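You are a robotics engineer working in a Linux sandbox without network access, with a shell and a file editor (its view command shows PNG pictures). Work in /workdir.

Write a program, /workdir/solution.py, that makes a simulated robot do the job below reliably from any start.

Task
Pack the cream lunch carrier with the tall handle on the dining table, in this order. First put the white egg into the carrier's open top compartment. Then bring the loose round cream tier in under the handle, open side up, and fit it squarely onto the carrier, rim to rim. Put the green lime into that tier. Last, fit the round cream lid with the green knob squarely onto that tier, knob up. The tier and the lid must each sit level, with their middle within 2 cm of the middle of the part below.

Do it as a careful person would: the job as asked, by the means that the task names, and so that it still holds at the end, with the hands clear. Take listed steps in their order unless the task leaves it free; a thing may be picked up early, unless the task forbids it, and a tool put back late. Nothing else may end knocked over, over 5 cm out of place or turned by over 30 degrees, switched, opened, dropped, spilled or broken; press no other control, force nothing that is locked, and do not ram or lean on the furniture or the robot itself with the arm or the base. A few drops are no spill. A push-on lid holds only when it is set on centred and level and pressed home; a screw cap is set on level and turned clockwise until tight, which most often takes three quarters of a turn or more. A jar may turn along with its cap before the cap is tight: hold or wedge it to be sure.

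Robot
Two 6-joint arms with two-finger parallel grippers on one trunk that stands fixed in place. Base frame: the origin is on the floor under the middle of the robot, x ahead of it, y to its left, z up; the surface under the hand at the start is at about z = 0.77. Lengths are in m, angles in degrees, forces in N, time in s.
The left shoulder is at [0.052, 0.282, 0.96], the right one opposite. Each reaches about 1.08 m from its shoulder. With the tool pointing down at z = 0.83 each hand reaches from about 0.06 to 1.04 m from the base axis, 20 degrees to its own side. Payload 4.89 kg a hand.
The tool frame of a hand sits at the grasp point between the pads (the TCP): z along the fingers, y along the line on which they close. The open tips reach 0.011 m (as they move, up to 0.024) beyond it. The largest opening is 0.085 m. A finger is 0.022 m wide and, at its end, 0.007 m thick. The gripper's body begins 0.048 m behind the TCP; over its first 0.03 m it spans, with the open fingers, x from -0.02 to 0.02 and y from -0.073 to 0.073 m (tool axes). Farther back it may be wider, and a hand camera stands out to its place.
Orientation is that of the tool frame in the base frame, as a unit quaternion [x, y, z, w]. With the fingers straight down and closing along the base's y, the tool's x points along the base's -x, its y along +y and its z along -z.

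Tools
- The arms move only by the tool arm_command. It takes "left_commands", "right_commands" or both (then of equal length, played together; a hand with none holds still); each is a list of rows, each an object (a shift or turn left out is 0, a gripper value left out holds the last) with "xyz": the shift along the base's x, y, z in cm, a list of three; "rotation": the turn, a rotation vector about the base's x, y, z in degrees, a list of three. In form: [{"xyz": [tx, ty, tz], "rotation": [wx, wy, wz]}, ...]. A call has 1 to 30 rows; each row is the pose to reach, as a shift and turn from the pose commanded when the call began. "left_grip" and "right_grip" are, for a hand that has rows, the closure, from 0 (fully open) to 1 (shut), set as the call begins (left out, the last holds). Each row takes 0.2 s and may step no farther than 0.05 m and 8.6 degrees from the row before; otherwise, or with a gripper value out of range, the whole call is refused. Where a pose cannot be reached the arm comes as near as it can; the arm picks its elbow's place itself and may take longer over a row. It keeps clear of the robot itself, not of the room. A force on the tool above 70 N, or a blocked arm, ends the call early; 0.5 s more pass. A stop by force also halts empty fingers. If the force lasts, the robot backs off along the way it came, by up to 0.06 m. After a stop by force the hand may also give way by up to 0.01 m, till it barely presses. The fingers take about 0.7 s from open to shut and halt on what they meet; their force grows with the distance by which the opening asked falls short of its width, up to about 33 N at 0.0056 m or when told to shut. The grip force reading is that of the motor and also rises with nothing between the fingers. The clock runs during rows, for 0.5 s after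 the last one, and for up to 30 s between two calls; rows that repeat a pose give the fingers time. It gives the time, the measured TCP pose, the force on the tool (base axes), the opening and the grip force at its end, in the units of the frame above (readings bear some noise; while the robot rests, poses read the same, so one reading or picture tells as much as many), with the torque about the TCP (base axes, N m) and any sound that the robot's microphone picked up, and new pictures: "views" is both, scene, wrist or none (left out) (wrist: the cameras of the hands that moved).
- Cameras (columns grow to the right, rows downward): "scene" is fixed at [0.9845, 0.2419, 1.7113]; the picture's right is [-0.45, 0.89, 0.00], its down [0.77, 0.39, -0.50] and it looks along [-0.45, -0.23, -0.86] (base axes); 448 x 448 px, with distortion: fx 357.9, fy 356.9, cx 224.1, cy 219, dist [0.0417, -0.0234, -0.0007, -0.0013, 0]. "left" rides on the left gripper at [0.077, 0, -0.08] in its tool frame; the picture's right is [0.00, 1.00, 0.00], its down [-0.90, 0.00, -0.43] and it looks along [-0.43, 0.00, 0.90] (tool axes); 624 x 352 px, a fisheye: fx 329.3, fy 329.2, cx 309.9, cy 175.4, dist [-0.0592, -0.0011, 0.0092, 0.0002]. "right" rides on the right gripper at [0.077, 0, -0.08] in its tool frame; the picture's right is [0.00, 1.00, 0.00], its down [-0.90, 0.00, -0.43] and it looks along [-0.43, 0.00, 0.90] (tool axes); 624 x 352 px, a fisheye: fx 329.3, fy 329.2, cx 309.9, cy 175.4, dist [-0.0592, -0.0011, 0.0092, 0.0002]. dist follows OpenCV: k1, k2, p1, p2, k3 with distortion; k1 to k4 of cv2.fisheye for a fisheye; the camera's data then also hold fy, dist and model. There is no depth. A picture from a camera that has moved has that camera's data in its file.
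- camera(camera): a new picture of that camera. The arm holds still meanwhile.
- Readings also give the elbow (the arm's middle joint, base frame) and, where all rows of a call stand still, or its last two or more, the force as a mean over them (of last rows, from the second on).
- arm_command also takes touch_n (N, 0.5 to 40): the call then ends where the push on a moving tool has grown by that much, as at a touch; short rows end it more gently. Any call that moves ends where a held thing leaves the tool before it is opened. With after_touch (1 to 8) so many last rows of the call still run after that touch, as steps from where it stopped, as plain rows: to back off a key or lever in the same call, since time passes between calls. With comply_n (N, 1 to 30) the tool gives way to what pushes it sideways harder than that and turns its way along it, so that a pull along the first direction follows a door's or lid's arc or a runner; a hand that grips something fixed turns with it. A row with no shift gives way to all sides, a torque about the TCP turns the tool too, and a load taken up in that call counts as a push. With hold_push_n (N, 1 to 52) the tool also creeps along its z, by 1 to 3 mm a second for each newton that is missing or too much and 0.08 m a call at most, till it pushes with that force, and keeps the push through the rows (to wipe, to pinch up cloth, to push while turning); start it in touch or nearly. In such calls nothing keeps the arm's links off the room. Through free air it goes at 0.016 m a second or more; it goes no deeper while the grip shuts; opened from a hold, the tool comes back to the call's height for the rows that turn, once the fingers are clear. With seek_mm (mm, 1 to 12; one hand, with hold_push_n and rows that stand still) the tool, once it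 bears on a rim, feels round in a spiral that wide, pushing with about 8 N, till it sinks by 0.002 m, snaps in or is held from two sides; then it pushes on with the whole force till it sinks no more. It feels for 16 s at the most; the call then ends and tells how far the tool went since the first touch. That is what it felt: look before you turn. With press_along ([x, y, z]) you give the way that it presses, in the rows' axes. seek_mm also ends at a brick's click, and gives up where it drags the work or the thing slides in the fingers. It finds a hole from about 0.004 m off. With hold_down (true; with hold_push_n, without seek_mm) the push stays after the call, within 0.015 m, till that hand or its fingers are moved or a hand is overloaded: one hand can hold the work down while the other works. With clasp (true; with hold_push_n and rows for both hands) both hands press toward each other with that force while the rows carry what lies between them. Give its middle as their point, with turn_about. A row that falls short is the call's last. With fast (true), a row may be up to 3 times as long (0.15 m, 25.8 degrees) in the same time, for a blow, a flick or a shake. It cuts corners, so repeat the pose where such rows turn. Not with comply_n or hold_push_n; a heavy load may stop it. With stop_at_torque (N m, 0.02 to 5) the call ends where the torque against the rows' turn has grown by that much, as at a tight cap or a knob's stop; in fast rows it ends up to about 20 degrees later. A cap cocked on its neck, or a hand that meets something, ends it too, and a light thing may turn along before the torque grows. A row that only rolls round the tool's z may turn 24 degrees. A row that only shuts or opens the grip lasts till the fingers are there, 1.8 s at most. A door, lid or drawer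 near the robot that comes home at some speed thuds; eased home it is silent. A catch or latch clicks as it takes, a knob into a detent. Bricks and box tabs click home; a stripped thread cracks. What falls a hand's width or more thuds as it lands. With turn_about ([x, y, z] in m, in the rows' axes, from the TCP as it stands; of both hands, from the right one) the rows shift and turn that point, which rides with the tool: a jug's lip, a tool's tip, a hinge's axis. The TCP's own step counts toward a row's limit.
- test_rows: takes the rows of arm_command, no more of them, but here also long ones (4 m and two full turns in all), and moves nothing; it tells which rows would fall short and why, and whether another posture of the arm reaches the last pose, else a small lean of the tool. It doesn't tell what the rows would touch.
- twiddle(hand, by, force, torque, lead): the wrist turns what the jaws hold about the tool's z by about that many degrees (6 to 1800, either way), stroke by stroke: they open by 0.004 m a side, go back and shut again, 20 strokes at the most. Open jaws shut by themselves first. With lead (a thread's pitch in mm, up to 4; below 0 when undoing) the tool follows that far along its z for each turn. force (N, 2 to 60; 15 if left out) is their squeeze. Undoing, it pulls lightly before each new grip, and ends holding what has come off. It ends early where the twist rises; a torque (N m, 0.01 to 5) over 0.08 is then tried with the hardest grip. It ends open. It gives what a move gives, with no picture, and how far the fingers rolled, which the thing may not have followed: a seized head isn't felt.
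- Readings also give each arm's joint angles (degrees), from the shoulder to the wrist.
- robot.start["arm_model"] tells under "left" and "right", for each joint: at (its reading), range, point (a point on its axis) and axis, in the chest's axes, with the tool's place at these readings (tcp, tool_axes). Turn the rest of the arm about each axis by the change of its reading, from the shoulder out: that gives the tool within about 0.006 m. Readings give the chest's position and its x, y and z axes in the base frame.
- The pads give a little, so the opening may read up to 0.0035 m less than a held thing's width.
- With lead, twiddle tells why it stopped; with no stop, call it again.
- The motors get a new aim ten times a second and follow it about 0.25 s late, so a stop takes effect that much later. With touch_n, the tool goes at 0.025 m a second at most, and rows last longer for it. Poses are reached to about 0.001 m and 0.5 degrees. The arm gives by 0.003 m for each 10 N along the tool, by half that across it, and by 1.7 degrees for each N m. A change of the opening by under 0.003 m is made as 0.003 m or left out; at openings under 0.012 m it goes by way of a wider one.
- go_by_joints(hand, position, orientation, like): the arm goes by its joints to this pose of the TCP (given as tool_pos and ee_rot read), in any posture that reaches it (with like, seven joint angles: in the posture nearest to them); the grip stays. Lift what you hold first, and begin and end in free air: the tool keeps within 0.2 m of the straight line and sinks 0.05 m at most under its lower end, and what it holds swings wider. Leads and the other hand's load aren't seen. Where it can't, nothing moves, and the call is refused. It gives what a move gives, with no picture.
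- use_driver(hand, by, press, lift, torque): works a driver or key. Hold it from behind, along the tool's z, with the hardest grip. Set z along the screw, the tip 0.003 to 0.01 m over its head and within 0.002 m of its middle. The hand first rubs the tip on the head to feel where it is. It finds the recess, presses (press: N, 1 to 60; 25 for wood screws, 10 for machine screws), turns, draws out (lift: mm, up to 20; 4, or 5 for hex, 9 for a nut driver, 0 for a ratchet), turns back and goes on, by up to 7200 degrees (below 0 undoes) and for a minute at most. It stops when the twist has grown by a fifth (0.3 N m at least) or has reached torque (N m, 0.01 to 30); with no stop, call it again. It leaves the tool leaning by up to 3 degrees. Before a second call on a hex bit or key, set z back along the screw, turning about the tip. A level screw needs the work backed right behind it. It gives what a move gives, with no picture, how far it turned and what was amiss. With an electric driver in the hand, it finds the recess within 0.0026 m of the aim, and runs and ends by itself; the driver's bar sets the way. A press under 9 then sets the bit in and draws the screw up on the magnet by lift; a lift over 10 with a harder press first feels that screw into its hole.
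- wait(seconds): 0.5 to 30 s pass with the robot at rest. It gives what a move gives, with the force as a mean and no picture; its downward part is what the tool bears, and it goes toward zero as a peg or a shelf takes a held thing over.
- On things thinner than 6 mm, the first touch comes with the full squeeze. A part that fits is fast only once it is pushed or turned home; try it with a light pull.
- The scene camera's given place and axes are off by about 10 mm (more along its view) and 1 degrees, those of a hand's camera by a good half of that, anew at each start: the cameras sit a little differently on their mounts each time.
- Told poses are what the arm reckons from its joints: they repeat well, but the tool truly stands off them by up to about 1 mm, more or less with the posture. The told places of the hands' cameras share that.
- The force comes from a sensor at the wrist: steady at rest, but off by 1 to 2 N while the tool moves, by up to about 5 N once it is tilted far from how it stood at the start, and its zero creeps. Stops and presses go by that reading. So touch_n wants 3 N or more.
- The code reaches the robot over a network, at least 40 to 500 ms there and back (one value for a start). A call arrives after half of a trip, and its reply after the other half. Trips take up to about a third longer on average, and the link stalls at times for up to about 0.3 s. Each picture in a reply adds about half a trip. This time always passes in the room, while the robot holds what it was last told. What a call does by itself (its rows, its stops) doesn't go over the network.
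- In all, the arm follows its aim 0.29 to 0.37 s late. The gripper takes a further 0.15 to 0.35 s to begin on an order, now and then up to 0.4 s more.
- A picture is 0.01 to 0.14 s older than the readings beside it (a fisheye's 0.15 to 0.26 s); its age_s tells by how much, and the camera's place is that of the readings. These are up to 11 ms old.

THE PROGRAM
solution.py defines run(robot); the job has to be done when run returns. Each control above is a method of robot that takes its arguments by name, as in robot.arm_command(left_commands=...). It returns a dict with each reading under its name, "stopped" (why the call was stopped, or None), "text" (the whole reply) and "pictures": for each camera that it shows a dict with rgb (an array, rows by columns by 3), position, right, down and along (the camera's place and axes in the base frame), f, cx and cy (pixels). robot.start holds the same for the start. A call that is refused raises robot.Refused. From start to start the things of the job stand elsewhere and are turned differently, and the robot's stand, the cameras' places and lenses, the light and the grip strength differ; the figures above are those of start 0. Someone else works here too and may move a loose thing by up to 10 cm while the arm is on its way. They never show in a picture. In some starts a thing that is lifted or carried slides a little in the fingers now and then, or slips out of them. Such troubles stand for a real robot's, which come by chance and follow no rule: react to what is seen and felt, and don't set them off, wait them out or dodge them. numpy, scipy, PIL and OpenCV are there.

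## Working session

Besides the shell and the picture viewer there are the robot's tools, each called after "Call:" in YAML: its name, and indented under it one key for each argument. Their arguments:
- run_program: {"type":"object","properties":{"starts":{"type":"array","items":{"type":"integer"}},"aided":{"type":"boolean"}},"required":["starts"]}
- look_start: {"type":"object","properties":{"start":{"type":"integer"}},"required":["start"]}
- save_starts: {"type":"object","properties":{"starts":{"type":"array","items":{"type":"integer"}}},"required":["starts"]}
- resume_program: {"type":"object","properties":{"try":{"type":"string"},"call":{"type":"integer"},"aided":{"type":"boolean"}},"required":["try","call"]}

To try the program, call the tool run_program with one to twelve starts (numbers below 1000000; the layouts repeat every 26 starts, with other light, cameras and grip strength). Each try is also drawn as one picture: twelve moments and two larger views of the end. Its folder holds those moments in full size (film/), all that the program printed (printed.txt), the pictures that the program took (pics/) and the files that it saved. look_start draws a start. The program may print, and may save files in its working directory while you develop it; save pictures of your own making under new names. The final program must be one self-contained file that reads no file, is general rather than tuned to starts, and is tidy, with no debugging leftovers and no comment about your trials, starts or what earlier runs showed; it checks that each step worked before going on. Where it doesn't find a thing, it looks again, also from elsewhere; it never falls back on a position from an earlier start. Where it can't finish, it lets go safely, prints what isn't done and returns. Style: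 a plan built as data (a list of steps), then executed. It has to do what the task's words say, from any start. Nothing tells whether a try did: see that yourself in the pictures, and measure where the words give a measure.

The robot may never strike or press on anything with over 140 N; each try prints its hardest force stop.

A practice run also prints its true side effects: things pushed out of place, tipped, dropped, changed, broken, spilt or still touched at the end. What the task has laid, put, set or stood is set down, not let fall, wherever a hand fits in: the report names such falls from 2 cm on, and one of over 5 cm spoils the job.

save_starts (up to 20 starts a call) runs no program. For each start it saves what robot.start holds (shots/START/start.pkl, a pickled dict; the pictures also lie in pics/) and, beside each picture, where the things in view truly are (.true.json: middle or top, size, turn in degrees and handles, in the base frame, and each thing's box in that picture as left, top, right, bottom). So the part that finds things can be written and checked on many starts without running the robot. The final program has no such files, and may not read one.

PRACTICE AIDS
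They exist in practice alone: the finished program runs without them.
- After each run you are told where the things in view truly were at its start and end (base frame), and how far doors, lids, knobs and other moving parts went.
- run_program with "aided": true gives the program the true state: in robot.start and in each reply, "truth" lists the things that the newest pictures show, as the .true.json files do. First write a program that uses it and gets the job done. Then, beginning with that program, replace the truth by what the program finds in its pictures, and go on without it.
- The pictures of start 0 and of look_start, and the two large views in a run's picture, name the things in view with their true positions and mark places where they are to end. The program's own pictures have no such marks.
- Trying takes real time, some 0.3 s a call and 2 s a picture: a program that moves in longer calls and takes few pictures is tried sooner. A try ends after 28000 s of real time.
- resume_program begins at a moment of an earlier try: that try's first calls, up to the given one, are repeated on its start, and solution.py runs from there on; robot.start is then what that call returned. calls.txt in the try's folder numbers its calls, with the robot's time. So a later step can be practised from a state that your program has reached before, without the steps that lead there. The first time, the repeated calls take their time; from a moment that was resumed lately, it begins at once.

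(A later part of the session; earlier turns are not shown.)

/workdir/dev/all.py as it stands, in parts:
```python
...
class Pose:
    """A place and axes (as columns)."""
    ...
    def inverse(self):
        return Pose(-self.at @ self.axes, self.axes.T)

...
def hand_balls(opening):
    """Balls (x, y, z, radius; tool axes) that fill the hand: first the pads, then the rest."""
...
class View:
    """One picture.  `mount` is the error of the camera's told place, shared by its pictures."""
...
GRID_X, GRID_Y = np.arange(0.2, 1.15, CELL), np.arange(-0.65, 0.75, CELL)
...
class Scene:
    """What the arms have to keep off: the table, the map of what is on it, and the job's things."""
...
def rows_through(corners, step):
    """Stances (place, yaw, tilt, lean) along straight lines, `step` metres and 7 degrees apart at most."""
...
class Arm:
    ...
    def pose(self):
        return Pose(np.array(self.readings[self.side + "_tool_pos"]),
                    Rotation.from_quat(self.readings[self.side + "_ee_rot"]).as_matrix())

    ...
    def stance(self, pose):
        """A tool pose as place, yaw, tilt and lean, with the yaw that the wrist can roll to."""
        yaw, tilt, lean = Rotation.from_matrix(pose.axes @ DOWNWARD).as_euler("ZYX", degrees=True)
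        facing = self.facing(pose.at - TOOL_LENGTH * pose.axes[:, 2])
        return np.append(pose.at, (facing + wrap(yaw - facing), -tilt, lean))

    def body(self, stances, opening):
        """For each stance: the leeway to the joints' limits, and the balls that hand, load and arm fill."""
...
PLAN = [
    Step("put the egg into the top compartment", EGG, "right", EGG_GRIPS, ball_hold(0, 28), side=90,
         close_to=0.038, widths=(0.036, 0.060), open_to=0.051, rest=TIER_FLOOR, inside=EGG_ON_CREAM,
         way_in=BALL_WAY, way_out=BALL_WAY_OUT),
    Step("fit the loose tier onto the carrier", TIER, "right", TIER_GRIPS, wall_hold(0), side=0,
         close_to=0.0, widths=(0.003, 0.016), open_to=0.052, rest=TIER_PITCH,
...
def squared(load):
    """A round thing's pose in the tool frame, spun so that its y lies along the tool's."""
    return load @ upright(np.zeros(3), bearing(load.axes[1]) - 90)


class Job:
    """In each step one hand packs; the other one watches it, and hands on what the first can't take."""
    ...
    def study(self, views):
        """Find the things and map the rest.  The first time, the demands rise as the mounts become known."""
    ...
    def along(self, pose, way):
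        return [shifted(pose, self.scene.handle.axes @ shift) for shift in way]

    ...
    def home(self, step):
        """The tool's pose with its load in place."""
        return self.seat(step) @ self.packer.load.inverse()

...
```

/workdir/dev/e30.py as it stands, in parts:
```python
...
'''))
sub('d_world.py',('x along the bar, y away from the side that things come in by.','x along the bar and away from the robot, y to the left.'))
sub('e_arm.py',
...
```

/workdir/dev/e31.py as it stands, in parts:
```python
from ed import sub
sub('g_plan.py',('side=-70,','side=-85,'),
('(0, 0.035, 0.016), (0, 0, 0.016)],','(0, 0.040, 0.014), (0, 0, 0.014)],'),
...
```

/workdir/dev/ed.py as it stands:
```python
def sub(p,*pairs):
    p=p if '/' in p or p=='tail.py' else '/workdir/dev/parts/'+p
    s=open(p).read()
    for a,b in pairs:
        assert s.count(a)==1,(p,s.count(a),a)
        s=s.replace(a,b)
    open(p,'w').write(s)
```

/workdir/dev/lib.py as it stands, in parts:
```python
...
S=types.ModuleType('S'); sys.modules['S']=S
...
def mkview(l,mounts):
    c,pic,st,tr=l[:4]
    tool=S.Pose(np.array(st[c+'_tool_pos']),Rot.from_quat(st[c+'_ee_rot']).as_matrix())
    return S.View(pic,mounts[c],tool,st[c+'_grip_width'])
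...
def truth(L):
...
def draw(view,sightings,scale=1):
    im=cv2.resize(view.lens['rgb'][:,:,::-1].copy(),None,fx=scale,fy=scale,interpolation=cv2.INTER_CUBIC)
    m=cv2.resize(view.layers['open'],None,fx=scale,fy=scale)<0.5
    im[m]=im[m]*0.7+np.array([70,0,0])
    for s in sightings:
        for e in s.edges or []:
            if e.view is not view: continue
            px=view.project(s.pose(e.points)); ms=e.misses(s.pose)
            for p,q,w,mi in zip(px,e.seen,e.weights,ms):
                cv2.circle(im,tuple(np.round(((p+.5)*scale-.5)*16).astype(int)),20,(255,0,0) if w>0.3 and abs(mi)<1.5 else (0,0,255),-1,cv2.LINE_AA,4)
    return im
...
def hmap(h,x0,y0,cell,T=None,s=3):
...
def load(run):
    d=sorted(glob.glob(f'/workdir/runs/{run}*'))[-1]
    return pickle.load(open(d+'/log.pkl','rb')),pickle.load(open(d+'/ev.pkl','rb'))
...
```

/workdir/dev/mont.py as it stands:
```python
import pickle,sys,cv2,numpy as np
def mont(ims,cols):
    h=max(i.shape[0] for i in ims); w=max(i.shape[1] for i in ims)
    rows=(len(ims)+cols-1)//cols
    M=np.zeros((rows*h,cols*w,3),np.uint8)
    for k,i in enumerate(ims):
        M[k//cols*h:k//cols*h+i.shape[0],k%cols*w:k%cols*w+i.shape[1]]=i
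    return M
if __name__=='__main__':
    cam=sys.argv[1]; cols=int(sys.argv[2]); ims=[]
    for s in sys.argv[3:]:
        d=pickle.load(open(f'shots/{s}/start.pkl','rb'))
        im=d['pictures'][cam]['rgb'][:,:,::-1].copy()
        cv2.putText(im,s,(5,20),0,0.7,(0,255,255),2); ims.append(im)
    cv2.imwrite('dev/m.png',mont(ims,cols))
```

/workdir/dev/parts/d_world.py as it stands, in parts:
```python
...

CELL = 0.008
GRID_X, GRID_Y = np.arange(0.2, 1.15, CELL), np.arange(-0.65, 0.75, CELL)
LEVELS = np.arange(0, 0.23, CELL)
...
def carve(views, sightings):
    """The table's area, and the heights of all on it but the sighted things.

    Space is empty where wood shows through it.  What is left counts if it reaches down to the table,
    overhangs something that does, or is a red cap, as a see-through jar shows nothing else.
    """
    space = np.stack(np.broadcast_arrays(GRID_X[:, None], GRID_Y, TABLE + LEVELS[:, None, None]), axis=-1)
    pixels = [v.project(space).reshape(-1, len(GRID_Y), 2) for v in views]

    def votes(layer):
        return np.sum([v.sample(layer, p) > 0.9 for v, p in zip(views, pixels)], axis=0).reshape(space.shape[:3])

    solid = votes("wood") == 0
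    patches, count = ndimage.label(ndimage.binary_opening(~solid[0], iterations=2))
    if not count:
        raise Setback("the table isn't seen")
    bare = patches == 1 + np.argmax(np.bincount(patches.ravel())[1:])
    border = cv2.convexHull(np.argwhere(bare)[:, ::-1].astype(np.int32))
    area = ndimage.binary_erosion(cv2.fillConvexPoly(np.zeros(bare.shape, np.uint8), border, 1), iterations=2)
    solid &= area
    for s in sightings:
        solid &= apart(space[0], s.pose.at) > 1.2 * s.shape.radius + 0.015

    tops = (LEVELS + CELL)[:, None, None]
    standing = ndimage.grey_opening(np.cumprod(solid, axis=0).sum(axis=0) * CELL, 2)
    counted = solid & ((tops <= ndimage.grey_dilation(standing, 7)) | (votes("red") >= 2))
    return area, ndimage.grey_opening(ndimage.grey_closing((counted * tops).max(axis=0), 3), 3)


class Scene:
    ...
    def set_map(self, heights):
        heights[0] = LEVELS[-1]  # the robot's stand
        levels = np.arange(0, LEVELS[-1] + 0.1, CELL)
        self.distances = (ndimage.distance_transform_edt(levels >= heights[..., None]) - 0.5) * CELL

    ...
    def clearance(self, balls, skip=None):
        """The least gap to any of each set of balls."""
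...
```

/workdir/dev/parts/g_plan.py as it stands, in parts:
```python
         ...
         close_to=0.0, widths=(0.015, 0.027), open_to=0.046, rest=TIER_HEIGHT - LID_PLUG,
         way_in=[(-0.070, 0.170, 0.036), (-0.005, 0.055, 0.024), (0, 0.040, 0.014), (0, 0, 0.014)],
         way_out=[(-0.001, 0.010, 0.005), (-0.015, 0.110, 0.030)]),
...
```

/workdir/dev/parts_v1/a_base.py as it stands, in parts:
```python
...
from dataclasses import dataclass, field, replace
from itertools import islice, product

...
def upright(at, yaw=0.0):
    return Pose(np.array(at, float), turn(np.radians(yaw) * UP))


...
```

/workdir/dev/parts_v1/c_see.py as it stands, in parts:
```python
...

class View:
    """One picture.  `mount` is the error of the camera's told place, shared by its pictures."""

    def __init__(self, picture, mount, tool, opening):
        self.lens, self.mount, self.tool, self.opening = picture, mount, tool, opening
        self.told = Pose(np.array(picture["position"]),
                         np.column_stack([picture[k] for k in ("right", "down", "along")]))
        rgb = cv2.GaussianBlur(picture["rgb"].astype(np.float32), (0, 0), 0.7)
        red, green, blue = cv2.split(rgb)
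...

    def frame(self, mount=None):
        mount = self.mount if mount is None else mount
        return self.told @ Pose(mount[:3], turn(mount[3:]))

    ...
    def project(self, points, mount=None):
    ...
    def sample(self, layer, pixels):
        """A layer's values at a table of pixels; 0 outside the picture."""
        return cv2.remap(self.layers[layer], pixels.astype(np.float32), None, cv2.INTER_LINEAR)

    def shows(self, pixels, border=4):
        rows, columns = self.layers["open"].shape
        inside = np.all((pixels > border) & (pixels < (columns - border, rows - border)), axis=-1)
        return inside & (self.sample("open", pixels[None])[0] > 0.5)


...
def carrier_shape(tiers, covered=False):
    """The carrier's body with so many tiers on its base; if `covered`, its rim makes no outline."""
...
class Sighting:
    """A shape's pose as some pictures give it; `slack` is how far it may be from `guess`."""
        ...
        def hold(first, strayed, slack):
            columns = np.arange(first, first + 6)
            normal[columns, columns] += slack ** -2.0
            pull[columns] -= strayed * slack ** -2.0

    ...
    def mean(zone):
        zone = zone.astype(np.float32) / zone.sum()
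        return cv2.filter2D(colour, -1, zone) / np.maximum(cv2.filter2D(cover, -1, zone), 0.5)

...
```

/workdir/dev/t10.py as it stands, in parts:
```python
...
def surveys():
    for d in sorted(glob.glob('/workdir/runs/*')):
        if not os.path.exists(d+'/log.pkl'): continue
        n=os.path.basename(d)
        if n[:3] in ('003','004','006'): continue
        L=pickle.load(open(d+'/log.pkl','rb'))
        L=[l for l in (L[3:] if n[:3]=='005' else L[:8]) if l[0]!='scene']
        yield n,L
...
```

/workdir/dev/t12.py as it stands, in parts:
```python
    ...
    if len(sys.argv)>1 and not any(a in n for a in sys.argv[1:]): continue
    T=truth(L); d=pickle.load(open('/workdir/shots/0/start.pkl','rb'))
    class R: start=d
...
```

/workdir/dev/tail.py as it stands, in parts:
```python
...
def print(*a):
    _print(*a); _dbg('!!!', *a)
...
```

```bash
cd /workdir/runs && awk '/injected/{f=1} f' 014_start56/dbg.txt | cut -c1-200 | grep -v "grip'" | head -50
```

```text
!!! Trying again to fit the loose tier onto the carrier: injected drop.
197.0 see_handle [15, 16, 17, 18, 19, 20, 21, 22, 23] yaw -0.7 / 180.0 cpu 0.5
197.0 see_top [15, 16, 17, 18, 19, 20, 21, 22, 23] [0.6, -0.5, 0.0] tilt 0.0/0 cpu 0.0
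197.0 study [15, 16, 17, 18, 19, 20, 21, 22, 23] 
      lime [0.3, -1.2, -0.0] tilt 0.0/0 merit 0.99 at [0.604 0.035]
      carrier [0.5, -0.7, 0.0] tilt 0.0/0 merit 0.96 at [ 0.76  -0.221]
      tier [0.5, -0.2, -0.0] tilt 0.0/0 merit 0.95 at [ 0.48  -0.052]
      lid [1.1, -0.7, 0.0] tilt 0.0/0 merit 0.77 at [0.728 0.295]
      mounts [  1.2   0.2  -2.6  -1.1  -2.2 -10.1] [-1.  -2.9 -5.3 -2.6  1.   8.8] cpu 3.0
206.3 see_again [24] tier True [0.6, -0.2, 0.0] tilt 0.0/0 merit 0.95 cpu 0.2
    209.8 right {'touch_n': 4.0}  [0.5168, -0.1167, 0.8157] w 0.0337 0.0 F [-0.4, 0.2, 0.1] 
213.6 see_load [25] tier [0.6, -0.4, 0.7] tilt 0.1/0 load [10.7 71.4 45.4] cpu 0.1
227.8 see_again [26, 27] carrier True [0.4, -0.5, 0.0] tilt 0.0/0 merit 0.96 cpu 0.2
227.8 see_top [26, 27] [0.3, -0.5, 0.0] tilt 0.0/0 cpu 0.0
227.8 see_load [26, 27] tier [0.4, -0.5, 1.0] tilt 0.6/0 load [10.7 70.9 45.1] cpu 0.1
    234.0 right {'touch_n': 5.0}  [0.7705, -0.2918, 0.9338] w 0.005 25.3 F [-0.3, 0.0, -1.1] 
    236.7 right {'touch_n': 4.0} stopped in row 10 (right hand): TOUCH's line, as far along as  [0.7704, -0.2917, 0.9188] w 0.005 25.5 F [-0.9, -0.1, 0.6] 
248.4 see_again [28, 29] carrier True [0.4, -0.4, 0.0] tilt 0.0/0 merit 0.86 cpu 0.2
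248.4 see_top [28, 29] [0.4, -0.4, 0.0] tilt 0.0/0 cpu 0.0
248.4 see_in_carrier None tier [0.2, 0.0, 0.4] tilt 0.2/0 true [0.76, -0.22, 0.902] mounts [  1.1   0.1  -2.6  -1.3  -2.2 -10.2] [-1.  -3.  -5.2 -2.8  1.   8.8] cpu 0.5
263.1 see_again [30] lime True [0.3, -1.1, -0.0] tilt 0.0/0 merit 0.98 cpu 0.2
    266.6 right {'touch_n': 4.0}  [0.6021, 0.0337, 0.8009] w 0.0723 0.1 F [-1.2, 0.0, 0.0] 
285.0 see_again [31, 32] carrier True [0.1, -0.3, 0.0] tilt 0.0/0 merit 0.82 cpu 0.2
285.0 see_top [31, 32] [0.2, 0.2, 0.0] tilt 0.0/0 cpu 0.0
    291.3 right {'touch_n': 5.0}  [0.7595, -0.2355, 0.9389] w 0.0419 15.7 F [-1.4, 0.0, -1.6] 
    295.1 right {'touch_n': 4.0} stopped in row 16 (right hand): TOUCH's line, as far along as  [0.7602, -0.2356, 0.9147] w 0.0419 15.8 F [-1.3, 0.2, -0.6] 
304.9 see_again [33, 34] carrier True [0.4, -0.2, 0.0] tilt 0.0/0 merit 0.92 cpu 0.2
304.9 see_top [33, 34] [0.4, 0.2, 0.0] tilt 0.0/0 cpu 0.0
304.9 see_in_carrier None lime [0.7, -1.0, 0.0] tilt 0.0/0 true [0.76, -0.224, 0.902] mounts [  1.1   0.2  -2.5  -1.1  -2.1 -10.2] [-1.1 -3.1 -5.  -3.1  1.3  8.8] cpu 0.3
315.0 see_again [35] lid True [1.0, -0.7, 0.0] tilt 0.0/0 merit 0.79 cpu 0.2
    318.5 left {'touch_n': 4.0}  [0.7168, 0.2927, 0.8267] w 0.0465 0.1 F [0.3, -0.1, 1.6] 
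322.5 see_load [36] lid [-0.4, -0.2, 0.7] tilt 0.2/0 load [36.2 -0.2 44.1] cpu 0.1
!!! Trying again to fit the lid onto that tier: no clear way for the left arm.
!!! Trying again to fit the lid onto that tier: no clear way for the left arm.
!!! Trying again to fit the lid onto that tier: no clear way for the left arm.
!!! Trying again to fit the lid onto that tier: no clear way for the left arm.
!!! Trying again to fit the lid onto that tier: no clear way for the left arm.
!!! Trying again to fit the lid onto that tier: no clear way for the left arm.
!!! Trying again to fit the lid onto that tier: no clear way for the left arm.
!!! Trying again to fit the lid onto that tier: no clear way for the left arm.
!!! Trying again to fit the lid onto that tier: no clear way for the left arm.
!!! Trying again to fit the lid onto that tier: no clear way for the left arm.
!!! Trying again to fit the lid onto that tier: no clear way for the left arm.
!!! Trying again to fit the lid onto that tier: no clear way for the left arm.
    355.0 left {'touch_n': 4.0} stopped in row 21 (left hand): TOUCH's line, as far along as t [0.7105, 0.3079, 0.8266] w 0.0238 27.5 F [0.4, 0.0, 2.4] 
358.6 set_down None left cpu 0.0
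!!! Not done: fit the lid onto that tier.
END {'egg': ([0.76, -0.225, 0.849], 0), 'tier': ([0.76, -0.22, 0.902], 0), 'comp': ([0.76, -0.22, 0.848], 0), 'lime': ([0.76, -0.224, 0.902], 0), 'lid': ([0.721, 0.31, 0.792], 0), 'carrier': ([0.76, -
```

```bash
cd /workdir/dev && tail -5 ../runs/014_start52/calls.txt; ls ../runs/014_start52; free -m; cat > t24.py <<'E'
from lib import *
import os
ims=[]
for run in sys.argv[1:]:
    L,EV=load(run)
    for ev in EV:
        if ev['name']!='study': continue
        d=pickle.load(open('/workdir/shots/0/start.pkl','rb'))
        class R: start=d
        J=S.Job(R); J.tiers=ev['tiers']; k=[s.shape.name for s in S.PLAN].index(ev['step']); J.to_do=S.PLAN[k:]
        mounts={'left':J.left.mount,'right':J.right.mount}
        V=[mkview(L[i],mounts) for i in ev['views']]
        keep={}
        sm=S.Scene.set_map
        def f(self,h): keep['h']=h.copy(); sm(self,h)
        S.Scene.set_map=f
        try: J.study(V)
        except S.Setback as e: print(run,e); continue
        finally: S.Scene.set_map=sm
        im=hmap(keep['h'],S.GRID_X[0],S.GRID_Y[0],S.CELL,ev['truth'],3)
        c=J.things['carrier'].pose.at
        def px(p): return tuple((((p[:2]-(S.GRID_X[0],S.GRID_Y[0]))/S.CELL+.5)*3)[::-1].astype(int).tolist())
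        cv2.circle(im,px(c),int(0.078/S.CELL*3),(255,255,255)); cv2.circle(im,px(c+S.PLAN[3].way_in[0]),int(0.079/S.CELL*3),(0,255,0))
        cv2.rectangle(im,px(c+(0.085,0.113,0)),px(c+(0.245,0.257,0)),(255,255,255))
        cv2.putText(im,f"{run} {len(V)}",(5,20),0,0.5,(255,255,255)); ims.append(im)
while len(ims)%3: ims.append(ims[0]*0)
cv2.imwrite('/tmp/m.png',np.vstack([np.hstack(ims[i:i+3]) for i in range(0,len(ims),3)]))
E
python3 t24.py 014_start56 014_start55 014_start59
```

```text
132 326.6 s camera
133 331.7 s arm_command
134 331.9 s camera
135 336.4 s arm_command
136 336.6 s camera
calls.txt
dbg.txt
film
film.png
pics
printed.txt
solution.py
               total        used        free      shared  buff/cache   available
Mem:            3984         343        3356          13         509        3641
Swap:              0           0           0
```

View /tmp/m.png

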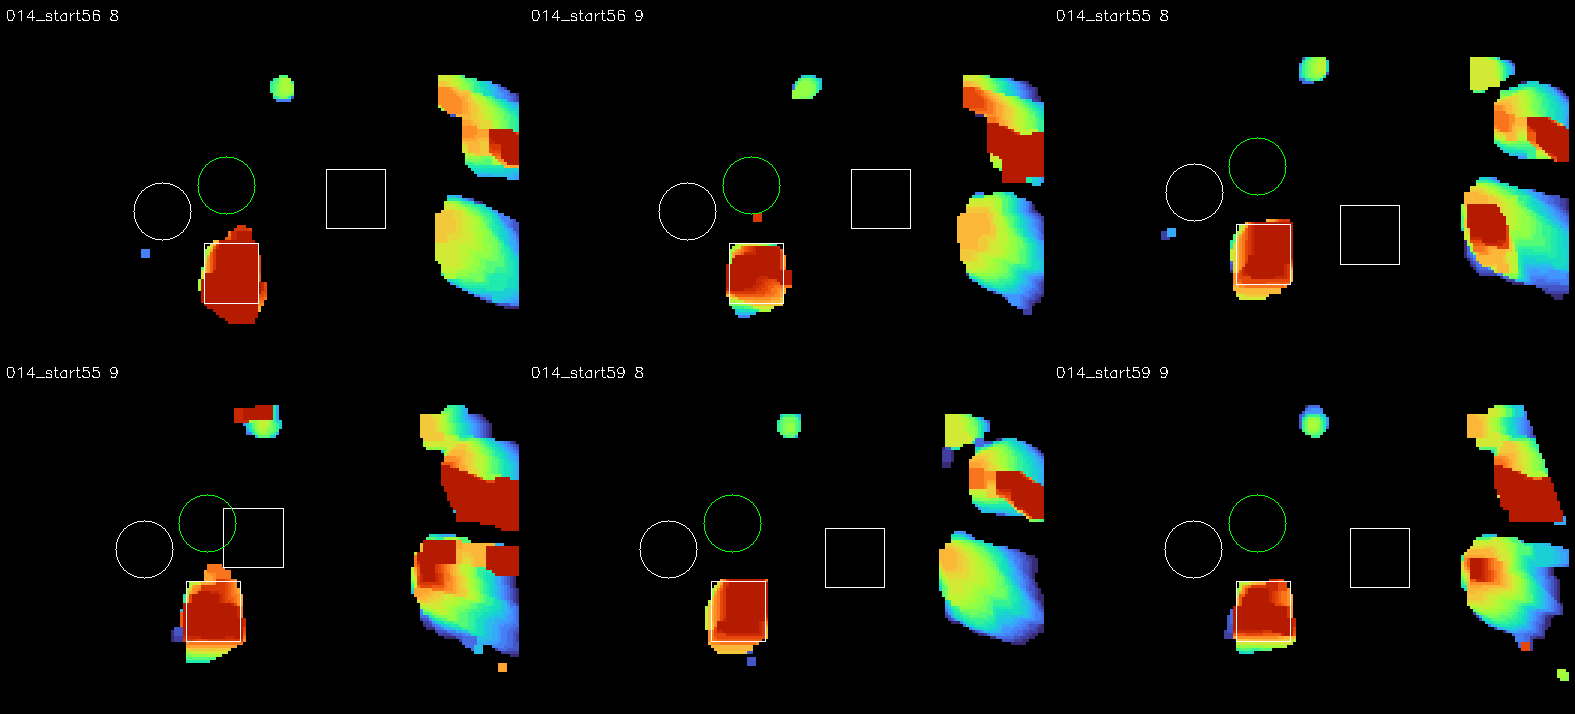

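```bash
cd /workdir/dev && cat ../runs/014_start52/pics/136_right.json | head -c 900; echo; cat > t25.py <<'E'
from lib import *
import json,resource
d=pickle.load(open('/workdir/shots/0/start.pkl','rb'))
class R: start=d
def views(run,lo,hi,J):
    V=[]
    for f in sorted(glob.glob(f'/workdir/runs/{run}/pics/*.json')):
        n,side=f.split('/')[-1][:-5].split('_')
        if not lo<=int(n)<=hi: continue
        p=json.load(open(f)); p['rgb']=cv2.imread(f[:-4]+'png')[:,:,::-1].copy()
        cam=S.Pose(np.array(p['position']),np.column_stack([p[k] for k in('right','down','along')]))
        a=np.radians(25.5); loc=S.Pose(S.CAMERA_AT,np.column_stack([(0,1,0),(-np.cos(a),0,-np.sin(a)),(-np.sin(a),0,np.cos(a))]))
        V.append(S.View(p,getattr(J,side).mount,cam@loc.inverse(),0.085))
    return V
if __name__=='__main__':
    J=S.Job(R); V=views('014_start52',1,32,J); print(len(V)); J.study(V); print({k:t.pose.at for k,t in J.things.items()})
    J.tiers=2; J.to_do=S.PLAN[3:]
    V=views('014_start52',112,140,J); print(len(V)); t0=time.time(); J.study(V[-9:]); print({k:t.pose.at for k,t in J.things.items()},time.time()-t0,resource.getrusage(0).ru_maxrss/1e3,'MB')
E
timeout 300 python3 t25.py
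```

```text
8
{'lime': array([ 0.3817, -0.0996,  0.77  ]), 'egg': array([0.6281, 0.0331, 0.77  ]), 'carrier': array([ 0.7099, -0.2703,  0.77  ]), 'lid': array([0.7577, 0.2203, 0.77  ]), 'tier': array([0.4094, 0.3613, 0.77  ])}
6
{'carrier': array([ 0.7101, -0.2697,  0.77  ])} 1.4239685535430908 346.256 MBcat: ../runs/014_start52/pics/136_right.json: No such file or directory
```

```bash
cd /workdir/runs && ls -la --time-style=full-iso 014_start52/pics | tail -16 | cut -c24-; sed -n 108,136p 014_start52/calls.txt | tr '\n' ';'; echo; ls -la --time-style=full-iso 014_start52 014_start53 | cut -c24-; ls /tmp/bash_jobs.*/ | wc -l; dmesg 2>/dev/null | tail -5
```

```text
t    273 1970-01-01 00:00:00.000000000 +0000 151_left.json
t 364194 1970-01-01 00:00:00.000000000 +0000 151_left.png
t    276 1970-01-01 00:00:00.000000000 +0000 154_left.json
t 367263 1970-01-01 00:00:00.000000000 +0000 154_left.png
t    275 1970-01-01 00:00:00.000000000 +0000 157_left.json
t 371394 1970-01-01 00:00:00.000000000 +0000 157_left.png
t    276 1970-01-01 00:00:00.000000000 +0000 160_right.json
t 356739 1970-01-01 00:00:00.000000000 +0000 160_right.png
t    277 1970-01-01 00:00:00.000000000 +0000 163_right.json
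t 368524 1970-01-01 00:00:00.000000000 +0000 163_right.png
t    277 1970-01-01 00:00:00.000000000 +0000 165_right.json
t 361051 1970-01-01 00:00:00.000000000 +0000 165_right.png
t    275 1970-01-01 00:00:00.000000000 +0000 167_right.json
t 358831 1970-01-01 00:00:00.000000000 +0000 167_right.png
t    275 1970-01-01 00:00:00.000000000 +0000 169_right.json
t 354154 1970-01-01 00:00:00.000000000 +0000 169_right.png
108 268.0 s arm_command;109 271.6 s arm_command;110 273.8 s arm_command;111 276.8 s arm_command;112 278.6 s arm_command;113 278.8 s camera;114 279.1 s camera;115 284.5 s arm_command;116 288.3 s arm_command;117 292.1 s arm_command;118 292.2 s camera;119 297.8 s arm_command;120 298.0 s camera;121 302.9 s arm_command;122 303.0 s camera;123 306.5 s arm_command;124 309.7 s arm_command;125 309.8 s camera;126 314.1 s arm_command;127 317.7 s arm_command;128 317.9 s camera;129 321.4 s arm_command;130 321.5 s camera;131 326.4 s arm_command;132 326.6 s camera;133 331.7 s arm_command;134 331.9 s camera;135 336.4 s arm_command;136 336.6 s camera;


nt    4096 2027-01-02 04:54:58.915538007 +0000 .
nt    4096 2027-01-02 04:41:51.587509231 +0000 ..
nt    2919 1970-01-01 00:00:00.000000000 +0000 calls.txt
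nt    6073 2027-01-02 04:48:03.502672324 +0000 dbg.txt
nt    4096 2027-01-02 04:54:58.899538007 +0000 film
nt 1264764 1970-01-01 00:00:00.000000000 +0000 film.png
nt    4096 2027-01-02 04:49:48.787166619 +0000 pics
nt      49 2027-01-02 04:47:38.119904897 +0000 printed.txt
nt   68150 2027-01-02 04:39:16.559857892 +0000 solution.py



nt     4096 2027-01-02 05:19:08.683590995 +0000 .
nt     4096 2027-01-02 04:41:51.587509231 +0000 ..
nt     8459 1970-01-01 00:00:00.000000000 +0000 calls.txt
nt    11374 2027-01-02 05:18:38.414654495 +0000 dbg.txt
nt    75929 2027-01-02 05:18:38.411589889 +0000 ev.pkl
nt     4096 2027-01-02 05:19:08.659590994 +0000 film
nt  1264343 1970-01-01 00:00:00.000000000 +0000 film.png
nt 91306895 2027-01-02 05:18:38.407589889 +0000 log.pkl
nt    12288 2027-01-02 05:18:17.255589116 +0000 pics
nt      359 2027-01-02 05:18:38.375589887 +0000 printed.txt
nt    68150 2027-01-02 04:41:51.594946841 +0000 solution.py
1
```

```bash
cd /workdir/dev && sed -i "s/views('014_start52',112,140,J)/views('014_start52',140,170,J)/" t25.py && timeout 300 python3 t25.py; ls ../runs/014_start52/pics | grep png | tr '\n' ' '; for r in ../runs/014*; do echo $r $(stat -c %y $r/solution.py | cut -c12-19) $(stat -c %y $r/printed.txt | cut -c12-19) $(stat -c %y $r/film | cut -c12-19); done
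```

```text
8
{'lime': array([ 0.3817, -0.0996,  0.77  ]), 'egg': array([0.6281, 0.0331, 0.77  ]), 'carrier': array([ 0.7099, -0.2703,  0.77  ]), 'lid': array([0.7577, 0.2203, 0.77  ]), 'tier': array([0.4094, 0.3613, 0.77  ])}
11
{'lid': array([ 0.6461, -0.1179,  0.77  ]), 'carrier': array([ 0.7104, -0.2702,  0.77  ])} 2.2356159687042236 415.552 MB
000_left.png 000_right.png 000_scene.png 006_left.png 010_left.png 013_left.png 017_right.png 021_right.png 025_right.png 027_right.png 030_right.png 035_right.png 046_left.png 047_right.png 058_left.png 059_right.png 067_right.png 072_right.png 079_left.png 080_right.png 090_left.png 091_right.png 098_right.png 107_left.png 109_right.png 118_left.png 119_right.png 124_left.png 129_left.png 131_right.png 132_left.png 143_left.png 144_right.png 149_left.png 151_left.png 154_left.png 157_left.png 160_right.png 163_right.png 165_right.png 167_right.png 169_right.png ../runs/014_start52 04:39:16 04:47:38 04:54:58
../runs/014_start53 04:41:51 05:18:38 05:19:08
../runs/014_start54 04:41:51 04:57:25 04:59:27
../runs/014_start55 04:40:36 04:49:35 04:59:46
../runs/014_start56 04:39:18 04:56:21 04:56:51
../runs/014_start57 04:40:37 04:57:59 04:58:42
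../runs/014_start58 04:41:45 05:12:31 05:12:58
../runs/014_start59 04:40:36 04:46:21 04:56:53
../runs/014_start60 04:39:17 04:46:13 04:48:51
../runs/014_start61 04:41:50 04:48:17 04:59:55
../runs/014_start62 04:40:37 04:45:29 04:59:08
../runs/014_start63 04:39:18 04:56:15 04:57:56
```

```bash
cd /workdir/dev && cat > e32.py <<'E'
from ed import sub
s=open('parts/c_see.py').read()
a=s.index('class View:'); b=s.index('    def frame(self')
s=s[:a]+'''@lru_cache(maxsize=12)
def colour_layers(view):
    """How much each pixel looks like each of the materials."""
    red, green, blue = cv2.split(cv2.GaussianBlur(view.lens["rgb"].astype(np.float32), (0, 0), 0.7))
    bright = max(float(np.percentile(red, 70)), 60.0)
    hue = (green + blue) / (2 * red + 20)
    wood = ((blue < 0.56 * red) & (green > 0.40 * red) & (green < 0.88 * red)
            & (green > 1.2 * blue) & (red > 0.2 * bright))
    return {
        "cream": (green + blue - red) / (1.6 * bright),
        "cream hue": np.clip((hue - 0.5) / 0.3, 0, 1) * np.clip(green / (0.25 * bright) - 1, 0, 1),
        "bluish": 2 + 8 * (blue - red) / (blue + red + 20),
        "green": (green - red) / (0.5 * bright),
        "green hue": np.clip(((green - red) / (green + red + 20) + 0.02) / 0.1, 0, 2),
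        "lime hue": np.clip((green - np.maximum(red, 1.3 * blue)) / (green + 20) / 0.15, 0, 1),
        "red": ((green < 0.42 * red) & (blue > 0.7 * green) & (red > 0.4 * bright)).astype(np.float32),
        "wood": cv2.erode(wood.astype(np.float32), np.ones((3, 3))),
    }


class View:
    """One picture.  `mount` is the error of the camera's told place, shared by its pictures."""

    def __init__(self, picture, mount, tool, opening):
        self.lens, self.mount, self.tool, self.opening = picture, mount, tool, opening
        self.told = Pose(np.array(picture["position"]),
                         np.column_stack([picture[k] for k in ("right", "down", "along")]))
        self.open = np.ones(picture["rgb"].shape[:2], np.float32)
        self.mask_fingers()

    def mask_fingers(self):
        """Mark the part of the picture that the hand's own fingers leave open."""
        self.open[:] = 1.0
        balls = hand_balls(self.opening)
        balls = balls[balls[:, 2] > -0.065]
        places = self.tool(balls[:, :3])
        radii = (balls[:, 3] + 0.002) * self.lens["f"] / np.linalg.norm(places - self.eye, axis=1)
        for (u, v), radius in zip(self.project(places), radii):
            cv2.circle(self.open, (int(u), int(v)), int(radius), 0.0, -1)

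    def without(self, cloud):
        """The same picture less the part that a convex thing hides."""
        view = copy(self)
        view.open = cv2.fillConvexPoly(self.open.copy(), cv2.convexHull(self.project(cloud).astype(np.int32)), 0.0)
        return view

'''+s[b:]
open('parts/c_see.py','w').write(s)
sub('c_see.py',
('''        return cv2.remap(self.layers[layer], pixels.astype(np.float32), None, cv2.INTER_LINEAR)
''','''        image = self.open if layer == "open" else colour_layers(self)[layer]
        return cv2.remap(image, pixels.astype(np.float32), None, cv2.INTER_LINEAR)
'''),
('self.layers["open"].shape','self.open.shape'))
sub('a_base.py',('from itertools import','from functools import lru_cache\nfrom itertools import'))
sub('/workdir/dev/lib.py',("view.layers['open']","view.open"))
sub('d_world.py',
('''    pixels = [v.project(space).reshape(-1, len(GRID_Y), 2) for v in views]

    def votes(layer):
        return np.sum([v.sample(layer, p) > 0.9 for v, p in zip(views, pixels)], axis=0).reshape(space.shape[:3])

    solid = votes("wood") == 0
''','''    votes = {layer: np.zeros(space.shape[:3], np.int16) for layer in ("wood", "red", "open")}
    for view, level in product(views, range(len(LEVELS))):
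        pixels = view.project(space[level])
        for layer, count in votes.items():
            count[level] += view.sample(layer, pixels) > 0.9
    solid = votes["wood"] == 0
'''),
('''    counted = solid & ((tops <= ndimage.grey_dilation(standing, 7)) | (votes("red") >= 2))
''','''    red = votes["red"] >= np.maximum(2, RED_SHARE * votes["open"])
    counted = solid & ((tops <= ndimage.grey_dilation(standing, 7)) | red)
'''),
('CELL = 0.008\n','RED_SHARE = 0.0\nCELL = 0.008\n'))
sub('g_plan.py',('(-0.070, 0.170, 0.036), (-0.005, 0.055, 0.024)','(-0.095, 0.162, 0.036), (0, 0.058, 0.024)'))
E
python3 e32.py && cat > t26.py <<'E'
from lib import *
import os,resource
# cache the carve inputs of every logged survey
out={}
for dd in sorted(glob.glob('/workdir/runs/0*')):
    if not os.path.exists(dd+'/ev.pkl') or os.path.basename(dd)<'007': continue
    run=os.path.basename(dd); L,EV=load(run+'/'[:0]) if 0 else (pickle.load(open(dd+'/log.pkl','rb')),pickle.load(open(dd+'/ev.pkl','rb')))
    k=0
    for i,ev in enumerate(EV):
        if ev['name']!='study' or k>2: continue
        nxt=[e for e in EV[i+1:] if e['name']=='see_handle'][:1]
        if not nxt: continue
        out[run,k]=dict(views=[L[j][:3] for j in ev['views']],mounts=nxt[0]['mounts'],things=nxt[0]['things'],truth=truth([L[j] for j in ev['views']])); k+=1
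pickle.dump(out,open('/tmp/surveys.pkl','wb')); print(len(out))
E
python3 t26.py && cat > t27.py <<'E'
from lib import *
D=pickle.load(open('/tmp/surveys.pkl','rb')); d=pickle.load(open('/workdir/shots/0/start.pkl','rb'))
SH={'egg':S.EGG,'lime':S.LIME,'tier':S.TIER,'lid':S.LID,'carrier':S.carrier_shape(2)}
class R: start=d
shares=[float(a) for a in sys.argv[1:]]
X,Y=np.meshgrid(S.GRID_X,S.GRID_Y,indexing='ij')
for key,e in D.items():
    V=[mkview((*l,None),e['mounts']) for l in e['views']]
    th={k:S.Sighting(SH[k],S.Pose(*p),[],S.STANDING) for k,p in e['things'].items()}
    c=th['carrier'].pose.at; row=[]
    for sh in shares:
        S.RED_SHARE=sh; area,h=S.carve(V,th.values())
        jar=h[np.hypot(X-c[0]+0.33,Y-c[1]-0.32)<0.025]; fl=h[(abs(X-c[0]-0.165)<0.06)&(abs(Y-c[1]-0.185)<0.06)]
        J=S.Job(R); J.scene.set_map(h); J.things['carrier']=th['carrier']; J.packer=J.left; st=S.PLAN[3]; J.tiers=2
        J.top=S.upright(c+(2*S.TIER_PITCH-S.TIER_FOOT)*S.UP); J.left.held=S.LID; J.left.load=S.squared(st.hold.inverse())
        arm=J.left; home=J.home(st); gate=J.along(home,st.way_in)[0]
        b=arm.body(np.array([arm.stance(gate)]),0.0235)[1]; g=J.scene.clearance(b,'carrier')[0]
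        arm.held=None; hs=[]
        for way,op in ((st.way_in,0.0235),([(0,0,0)]+st.way_out,0.046)):
            s=S.rows_through([arm.stance(p) for p in J.along(home,way)],0.005); hb=arm.body(s,op)[1][:,S.PAD_BALLS:len(S.hand_balls(op))]
            th0=J.things.pop('carrier'); hs.append(J.scene.clearance(hb).min()); J.things['carrier']=th0
        row.append(f"jar {(jar>0.08).mean():.2f} flask {(fl>0.16).mean():.2f} gate {g*1000:3.0f} hand {hs[0]*1000:3.0f}/{hs[1]*1000:3.0f}")
    print(key[0][:12].ljust(12),key[1],' | '.join(row),flush=True)
E
timeout 570 python3 t27.py 0 0.6
```

```text
69
007_start0   0 jar 1.00 flask 1.00 gate  52 hand  58/ 51 | jar 1.00 flask 1.00 gate  52 hand  58/ 51
007_start11  0 jar 1.00 flask 1.00 gate  48 hand  49/ 50 | jar 1.00 flask 1.00 gate  48 hand  49/ 50
007_start22  0 jar 1.00 flask 1.00 gate  52 hand  59/ 51 | jar 1.00 flask 1.00 gate  52 hand  59/ 51
008_start11  0 jar 1.00 flask 1.00 gate  48 hand  49/ 50 | jar 1.00 flask 1.00 gate  48 hand  49/ 50
008_start2   0 jar 1.00 flask 1.00 gate  52 hand  53/ 52 | jar 1.00 flask 1.00 gate  52 hand  53/ 52
008_start3   0 jar 1.00 flask 1.00 gate  52 hand  59/ 52 | jar 1.00 flask 1.00 gate  52 hand  59/ 52
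008_start4   0 jar 1.00 flask 1.00 gate  56 hand  26/ 32 | jar 1.00 flask 1.00 gate  56 hand  26/ 32
008_start5   0 jar 1.00 flask 1.00 gate  48 hand  58/ 50 | jar 1.00 flask 1.00 gate  48 hand  58/ 50
008_start5   1 jar 1.00 flask 1.00 gate  48 hand  37/ 37 | jar 1.00 flask 1.00 gate  48 hand  66/ 65
008_start6   0 jar 1.00 flask 1.00 gate  52 hand  59/ 52 | jar 1.00 flask 1.00 gate  52 hand  59/ 52
008_start7   0 jar 1.00 flask 1.00 gate  52 hand  59/ 52 | jar 1.00 flask 1.00 gate  52 hand  59/ 52
009_start1   0 jar 1.00 flask 1.00 gate  56 hand  26/ 32 | jar 1.00 flask 1.00 gate  56 hand  26/ 32
009_start10  0 jar 1.00 flask 1.00 gate  48 hand  58/ 51 | jar 1.00 flask 1.00 gate  48 hand  58/ 51
009_start10  1 jar 1.00 flask 1.00 gate  47 hand  26/ 27 | jar 1.00 flask 1.00 gate  48 hand  69/ 66
009_start12  0 jar 1.00 flask 1.00 gate  64 hand  30/ 34 | jar 1.00 flask 1.00 gate  64 hand  30/ 34
009_start13  0 jar 1.00 flask 1.00 gate  48 hand  59/ 52 | jar 1.00 flask 1.00 gate  48 hand  59/ 52
009_start13  1 jar 1.00 flask 1.00 gate  46 hand  26/ 28 | jar 1.00 flask 1.00 gate  48 hand  66/ 65
009_start14  0 jar 1.00 flask 1.00 gate  48 hand  58/ 51 | jar 1.00 flask 1.00 gate  48 hand  58/ 51
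009_start15  0 jar 1.00 flask 1.00 gate  52 hand  59/ 52 | jar 1.00 flask 1.00 gate  52 hand  59/ 52
009_start16  0 jar 1.00 flask 1.00 gate  52 hand  62/ 53 | jar 1.00 flask 1.00 gate  52 hand  62/ 53
009_start4   0 jar 1.00 flask 1.00 gate  56 hand  26/ 32 | jar 1.00 flask 1.00 gate  56 hand  26/ 32
009_start5   0 jar 1.00 flask 1.00 gate  48 hand  54/ 49 | jar 1.00 flask 1.00 gate  48 hand  54/ 49
009_start7   0 jar 1.00 flask 1.00 gate  52 hand  59/ 52 | jar 1.00 flask 1.00 gate  52 hand  59/ 52
009_start8   0 jar 1.00 flask 1.00 gate  72 hand  52/ 48 | jar 1.00 flask 1.00 gate  72 hand  52/ 48
009_start9   0 jar 1.00 flask 1.00 gate  71 hand  42/ 38 | jar 1.00 flask 1.00 gate  71 hand  42/ 38
010_start17  0 jar 1.00 flask 1.00 gate  48 hand  58/ 51 | jar 1.00 flask 1.00 gate  48 hand  58/ 51
010_start17  1 jar 1.00 flask 1.00 gate  47 hand  26/ 29 | jar 1.00 flask 1.00 gate  48 hand  66/ 65
010_start17  2 jar 1.00 flask 1.00 gate  48 hand  58/ 51 | jar 1.00 flask 1.00 gate  48 hand  58/ 51
010_start18  0 jar 1.00 flask 1.00 gate  52 hand  56/ 51 | jar 1.00 flask 1.00 gate  52 hand  56/ 51
010_start19  0 jar 1.00 flask 1.00 gate  52 hand  61/ 53 | jar 1.00 flask 1.00 gate  52 hand  61/ 53
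010_start20  0 jar 1.00 flask 1.00 gate  48 hand  54/ 49 | jar 1.00 flask 1.00 gate  48 hand  54/ 49
011_start18  0 jar 1.00 flask 1.00 gate  52 hand  56/ 50 | jar 1.00 flask 1.00 gate  52 hand  56/ 50
011_start18  1 jar 1.00 flask 1.00 gate  53 hand  42/ 42 | jar 1.00 flask 1.00 gate  53 hand  58/ 54
011_start21  0 jar 1.00 flask 1.00 gate  64 hand  30/ 34 | jar 1.00 flask 1.00 gate  64 hand  30/ 34
011_start21  1 jar 1.00 flask 1.00 gate  23 hand  -5/ -1 | jar 1.00 flask 1.00 gate  64 hand  60/ 58
011_start23  0 jar 1.00 flask 1.00 gate  52 hand  58/ 51 | jar 1.00 flask 1.00 gate  52 hand  58/ 51
011_start24  0 jar 1.00 flask 1.00 gate  71 hand  47/ 43 | jar 1.00 flask 1.00 gate  72 hand  58/ 44
011_start25  0 jar 1.00 flask 1.00 gate  52 hand  62/ 53 | jar 1.00 flask 1.00 gate  52 hand  62/ 53
011_start43  0 jar 1.00 flask 1.00 gate  48 hand  57/ 50 | jar 1.00 flask 1.00 gate  48 hand  57/ 50
011_start43  1 jar 1.00 flask 1.00 gate  48 hand  36/ 38 | jar 1.00 flask 1.00 gate  48 hand  65/ 65
011_start43  2 jar 1.00 flask 1.00 gate  48 hand  57/ 50 | jar 1.00 flask 1.00 gate  48 hand  57/ 50
013_start214 0 jar 1.00 flask 1.00 gate  52 hand  58/ 52 | jar 1.00 flask 1.00 gate  52 hand  58/ 52
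013_start27  0 jar 1.00 flask 1.00 gate  56 hand  24/ 31 | jar 1.00 flask 1.00 gate  56 hand  24/ 31
013_start34  0 jar 1.00 flask 1.00 gate  72 hand  64/ 55 | jar 1.00 flask 1.00 gate  72 hand  64/ 55
013_start35  0 jar 1.00 flask 1.00 gate  73 hand  47/ 40 | jar 1.00 flask 1.00 gate  73 hand  47/ 40
013_start37  0 jar 1.00 flask 1.00 gate  48 hand  58/ 51 | jar 1.00 flask 1.00 gate  48 hand  58/ 51
013_start44  0 jar 1.00 flask 1.00 gate  52 hand  62/ 53 | jar 1.00 flask 1.00 gate  52 hand  62/ 53
013_start47  0 jar 1.00 flask 1.00 gate  63 hand  40/ 44 | jar 1.00 flask 1.00 gate  63 hand  40/ 44
013_start69  0 jar 1.00 flask 1.00 gate  48 hand  57/ 50 | jar 1.00 flask 1.00 gate  48 hand  57/ 50
014_start53  0 jar 1.00 flask 1.00 gate  56 hand  23/ 30 | jar 1.00 flask 1.00 gate  56 hand  23/ 30
014_start53  1 jar 1.00 flask 1.00 gate -20 hand -19/-24 | jar 1.00 flask 1.00 gate -20 hand  -4/ -5
014_start53  2 jar 1.00 flask 1.00 gate -20 hand -13/-15 | jar 1.00 flask 1.00 gate -20 hand -13/-15
014_start54  0 jar 1.00 flask 1.00 gate  52 hand  57/ 51 | jar 1.00 flask 1.00 gate  52 hand  57/ 51
014_start55  0 jar 1.00 flask 1.00 gate  52 hand  58/ 51 | jar 1.00 flask 1.00 gate  52 hand  58/ 51
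014_start55  1 jar 1.00 flask 1.00 gate  52 hand  37/ 38 | jar 1.00 flask 1.00 gate  52 hand  69/ 67
014_start56  0 jar 1.00 flask 1.00 gate  56 hand  26/ 32 | jar 1.00 flask 1.00 gate  56 hand  26/ 32
014_start56  1 jar 1.00 flask 1.00 gate  19 hand  -8/ -3 | jar 1.00 flask 1.00 gate  56 hand  72/ 68
014_start57  0 jar 1.00 flask 1.00 gate  48 hand  58/ 51 | jar 1.00 flask 1.00 gate  48 hand  58/ 51
014_start58  0 jar 1.00 flask 1.00 gate  52 hand  58/ 51 | jar 1.00 flask 1.00 gate  52 hand  58/ 51
014_start58  1 jar 1.00 flask 1.00 gate  52 hand  42/ 44 | jar 1.00 flask 1.00 gate  52 hand  64/ 64
014_start58  2 jar 1.00 flask 1.00 gate  52 hand  61/ 53 | jar 1.00 flask 1.00 gate  52 hand  61/ 53
014_start59  0 jar 1.00 flask 1.00 gate  52 hand  59/ 52 | jar 1.00 flask 1.00 gate  52 hand  59/ 52
014_start59  1 jar 1.00 flask 1.00 gate  52 hand  66/ 66 | jar 1.00 flask 1.00 gate  52 hand  66/ 66
014_start60  0 jar 1.00 flask 1.00 gate  73 hand  49/ 51 | jar 1.00 flask 1.00 gate  73 hand  57/ 51
014_start61  0 jar 1.00 flask 1.00 gate  72 hand  51/ 42 | jar 1.00 flask 1.00 gate  72 hand  52/ 42
014_start61  1 jar 1.00 flask 1.00 gate  34 hand   9/  6 | jar 1.00 flask 1.00 gate  72 hand  51/ 46
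014_start62  0 jar 1.00 flask 1.00 gate  48 hand  57/ 51 | jar 1.00 flask 1.00 gate  48 hand  57/ 51
014_start62  1 jar 1.00 flask 1.00 gate  44 hand  24/ 23 | jar 1.00 flask 1.00 gate  48 hand  63/ 60
014_start63  0 jar 1.00 flask 1.00 gate  48 hand  58/ 51 | jar 1.00 flask 1.00 gate  48 hand  58/ 51
```

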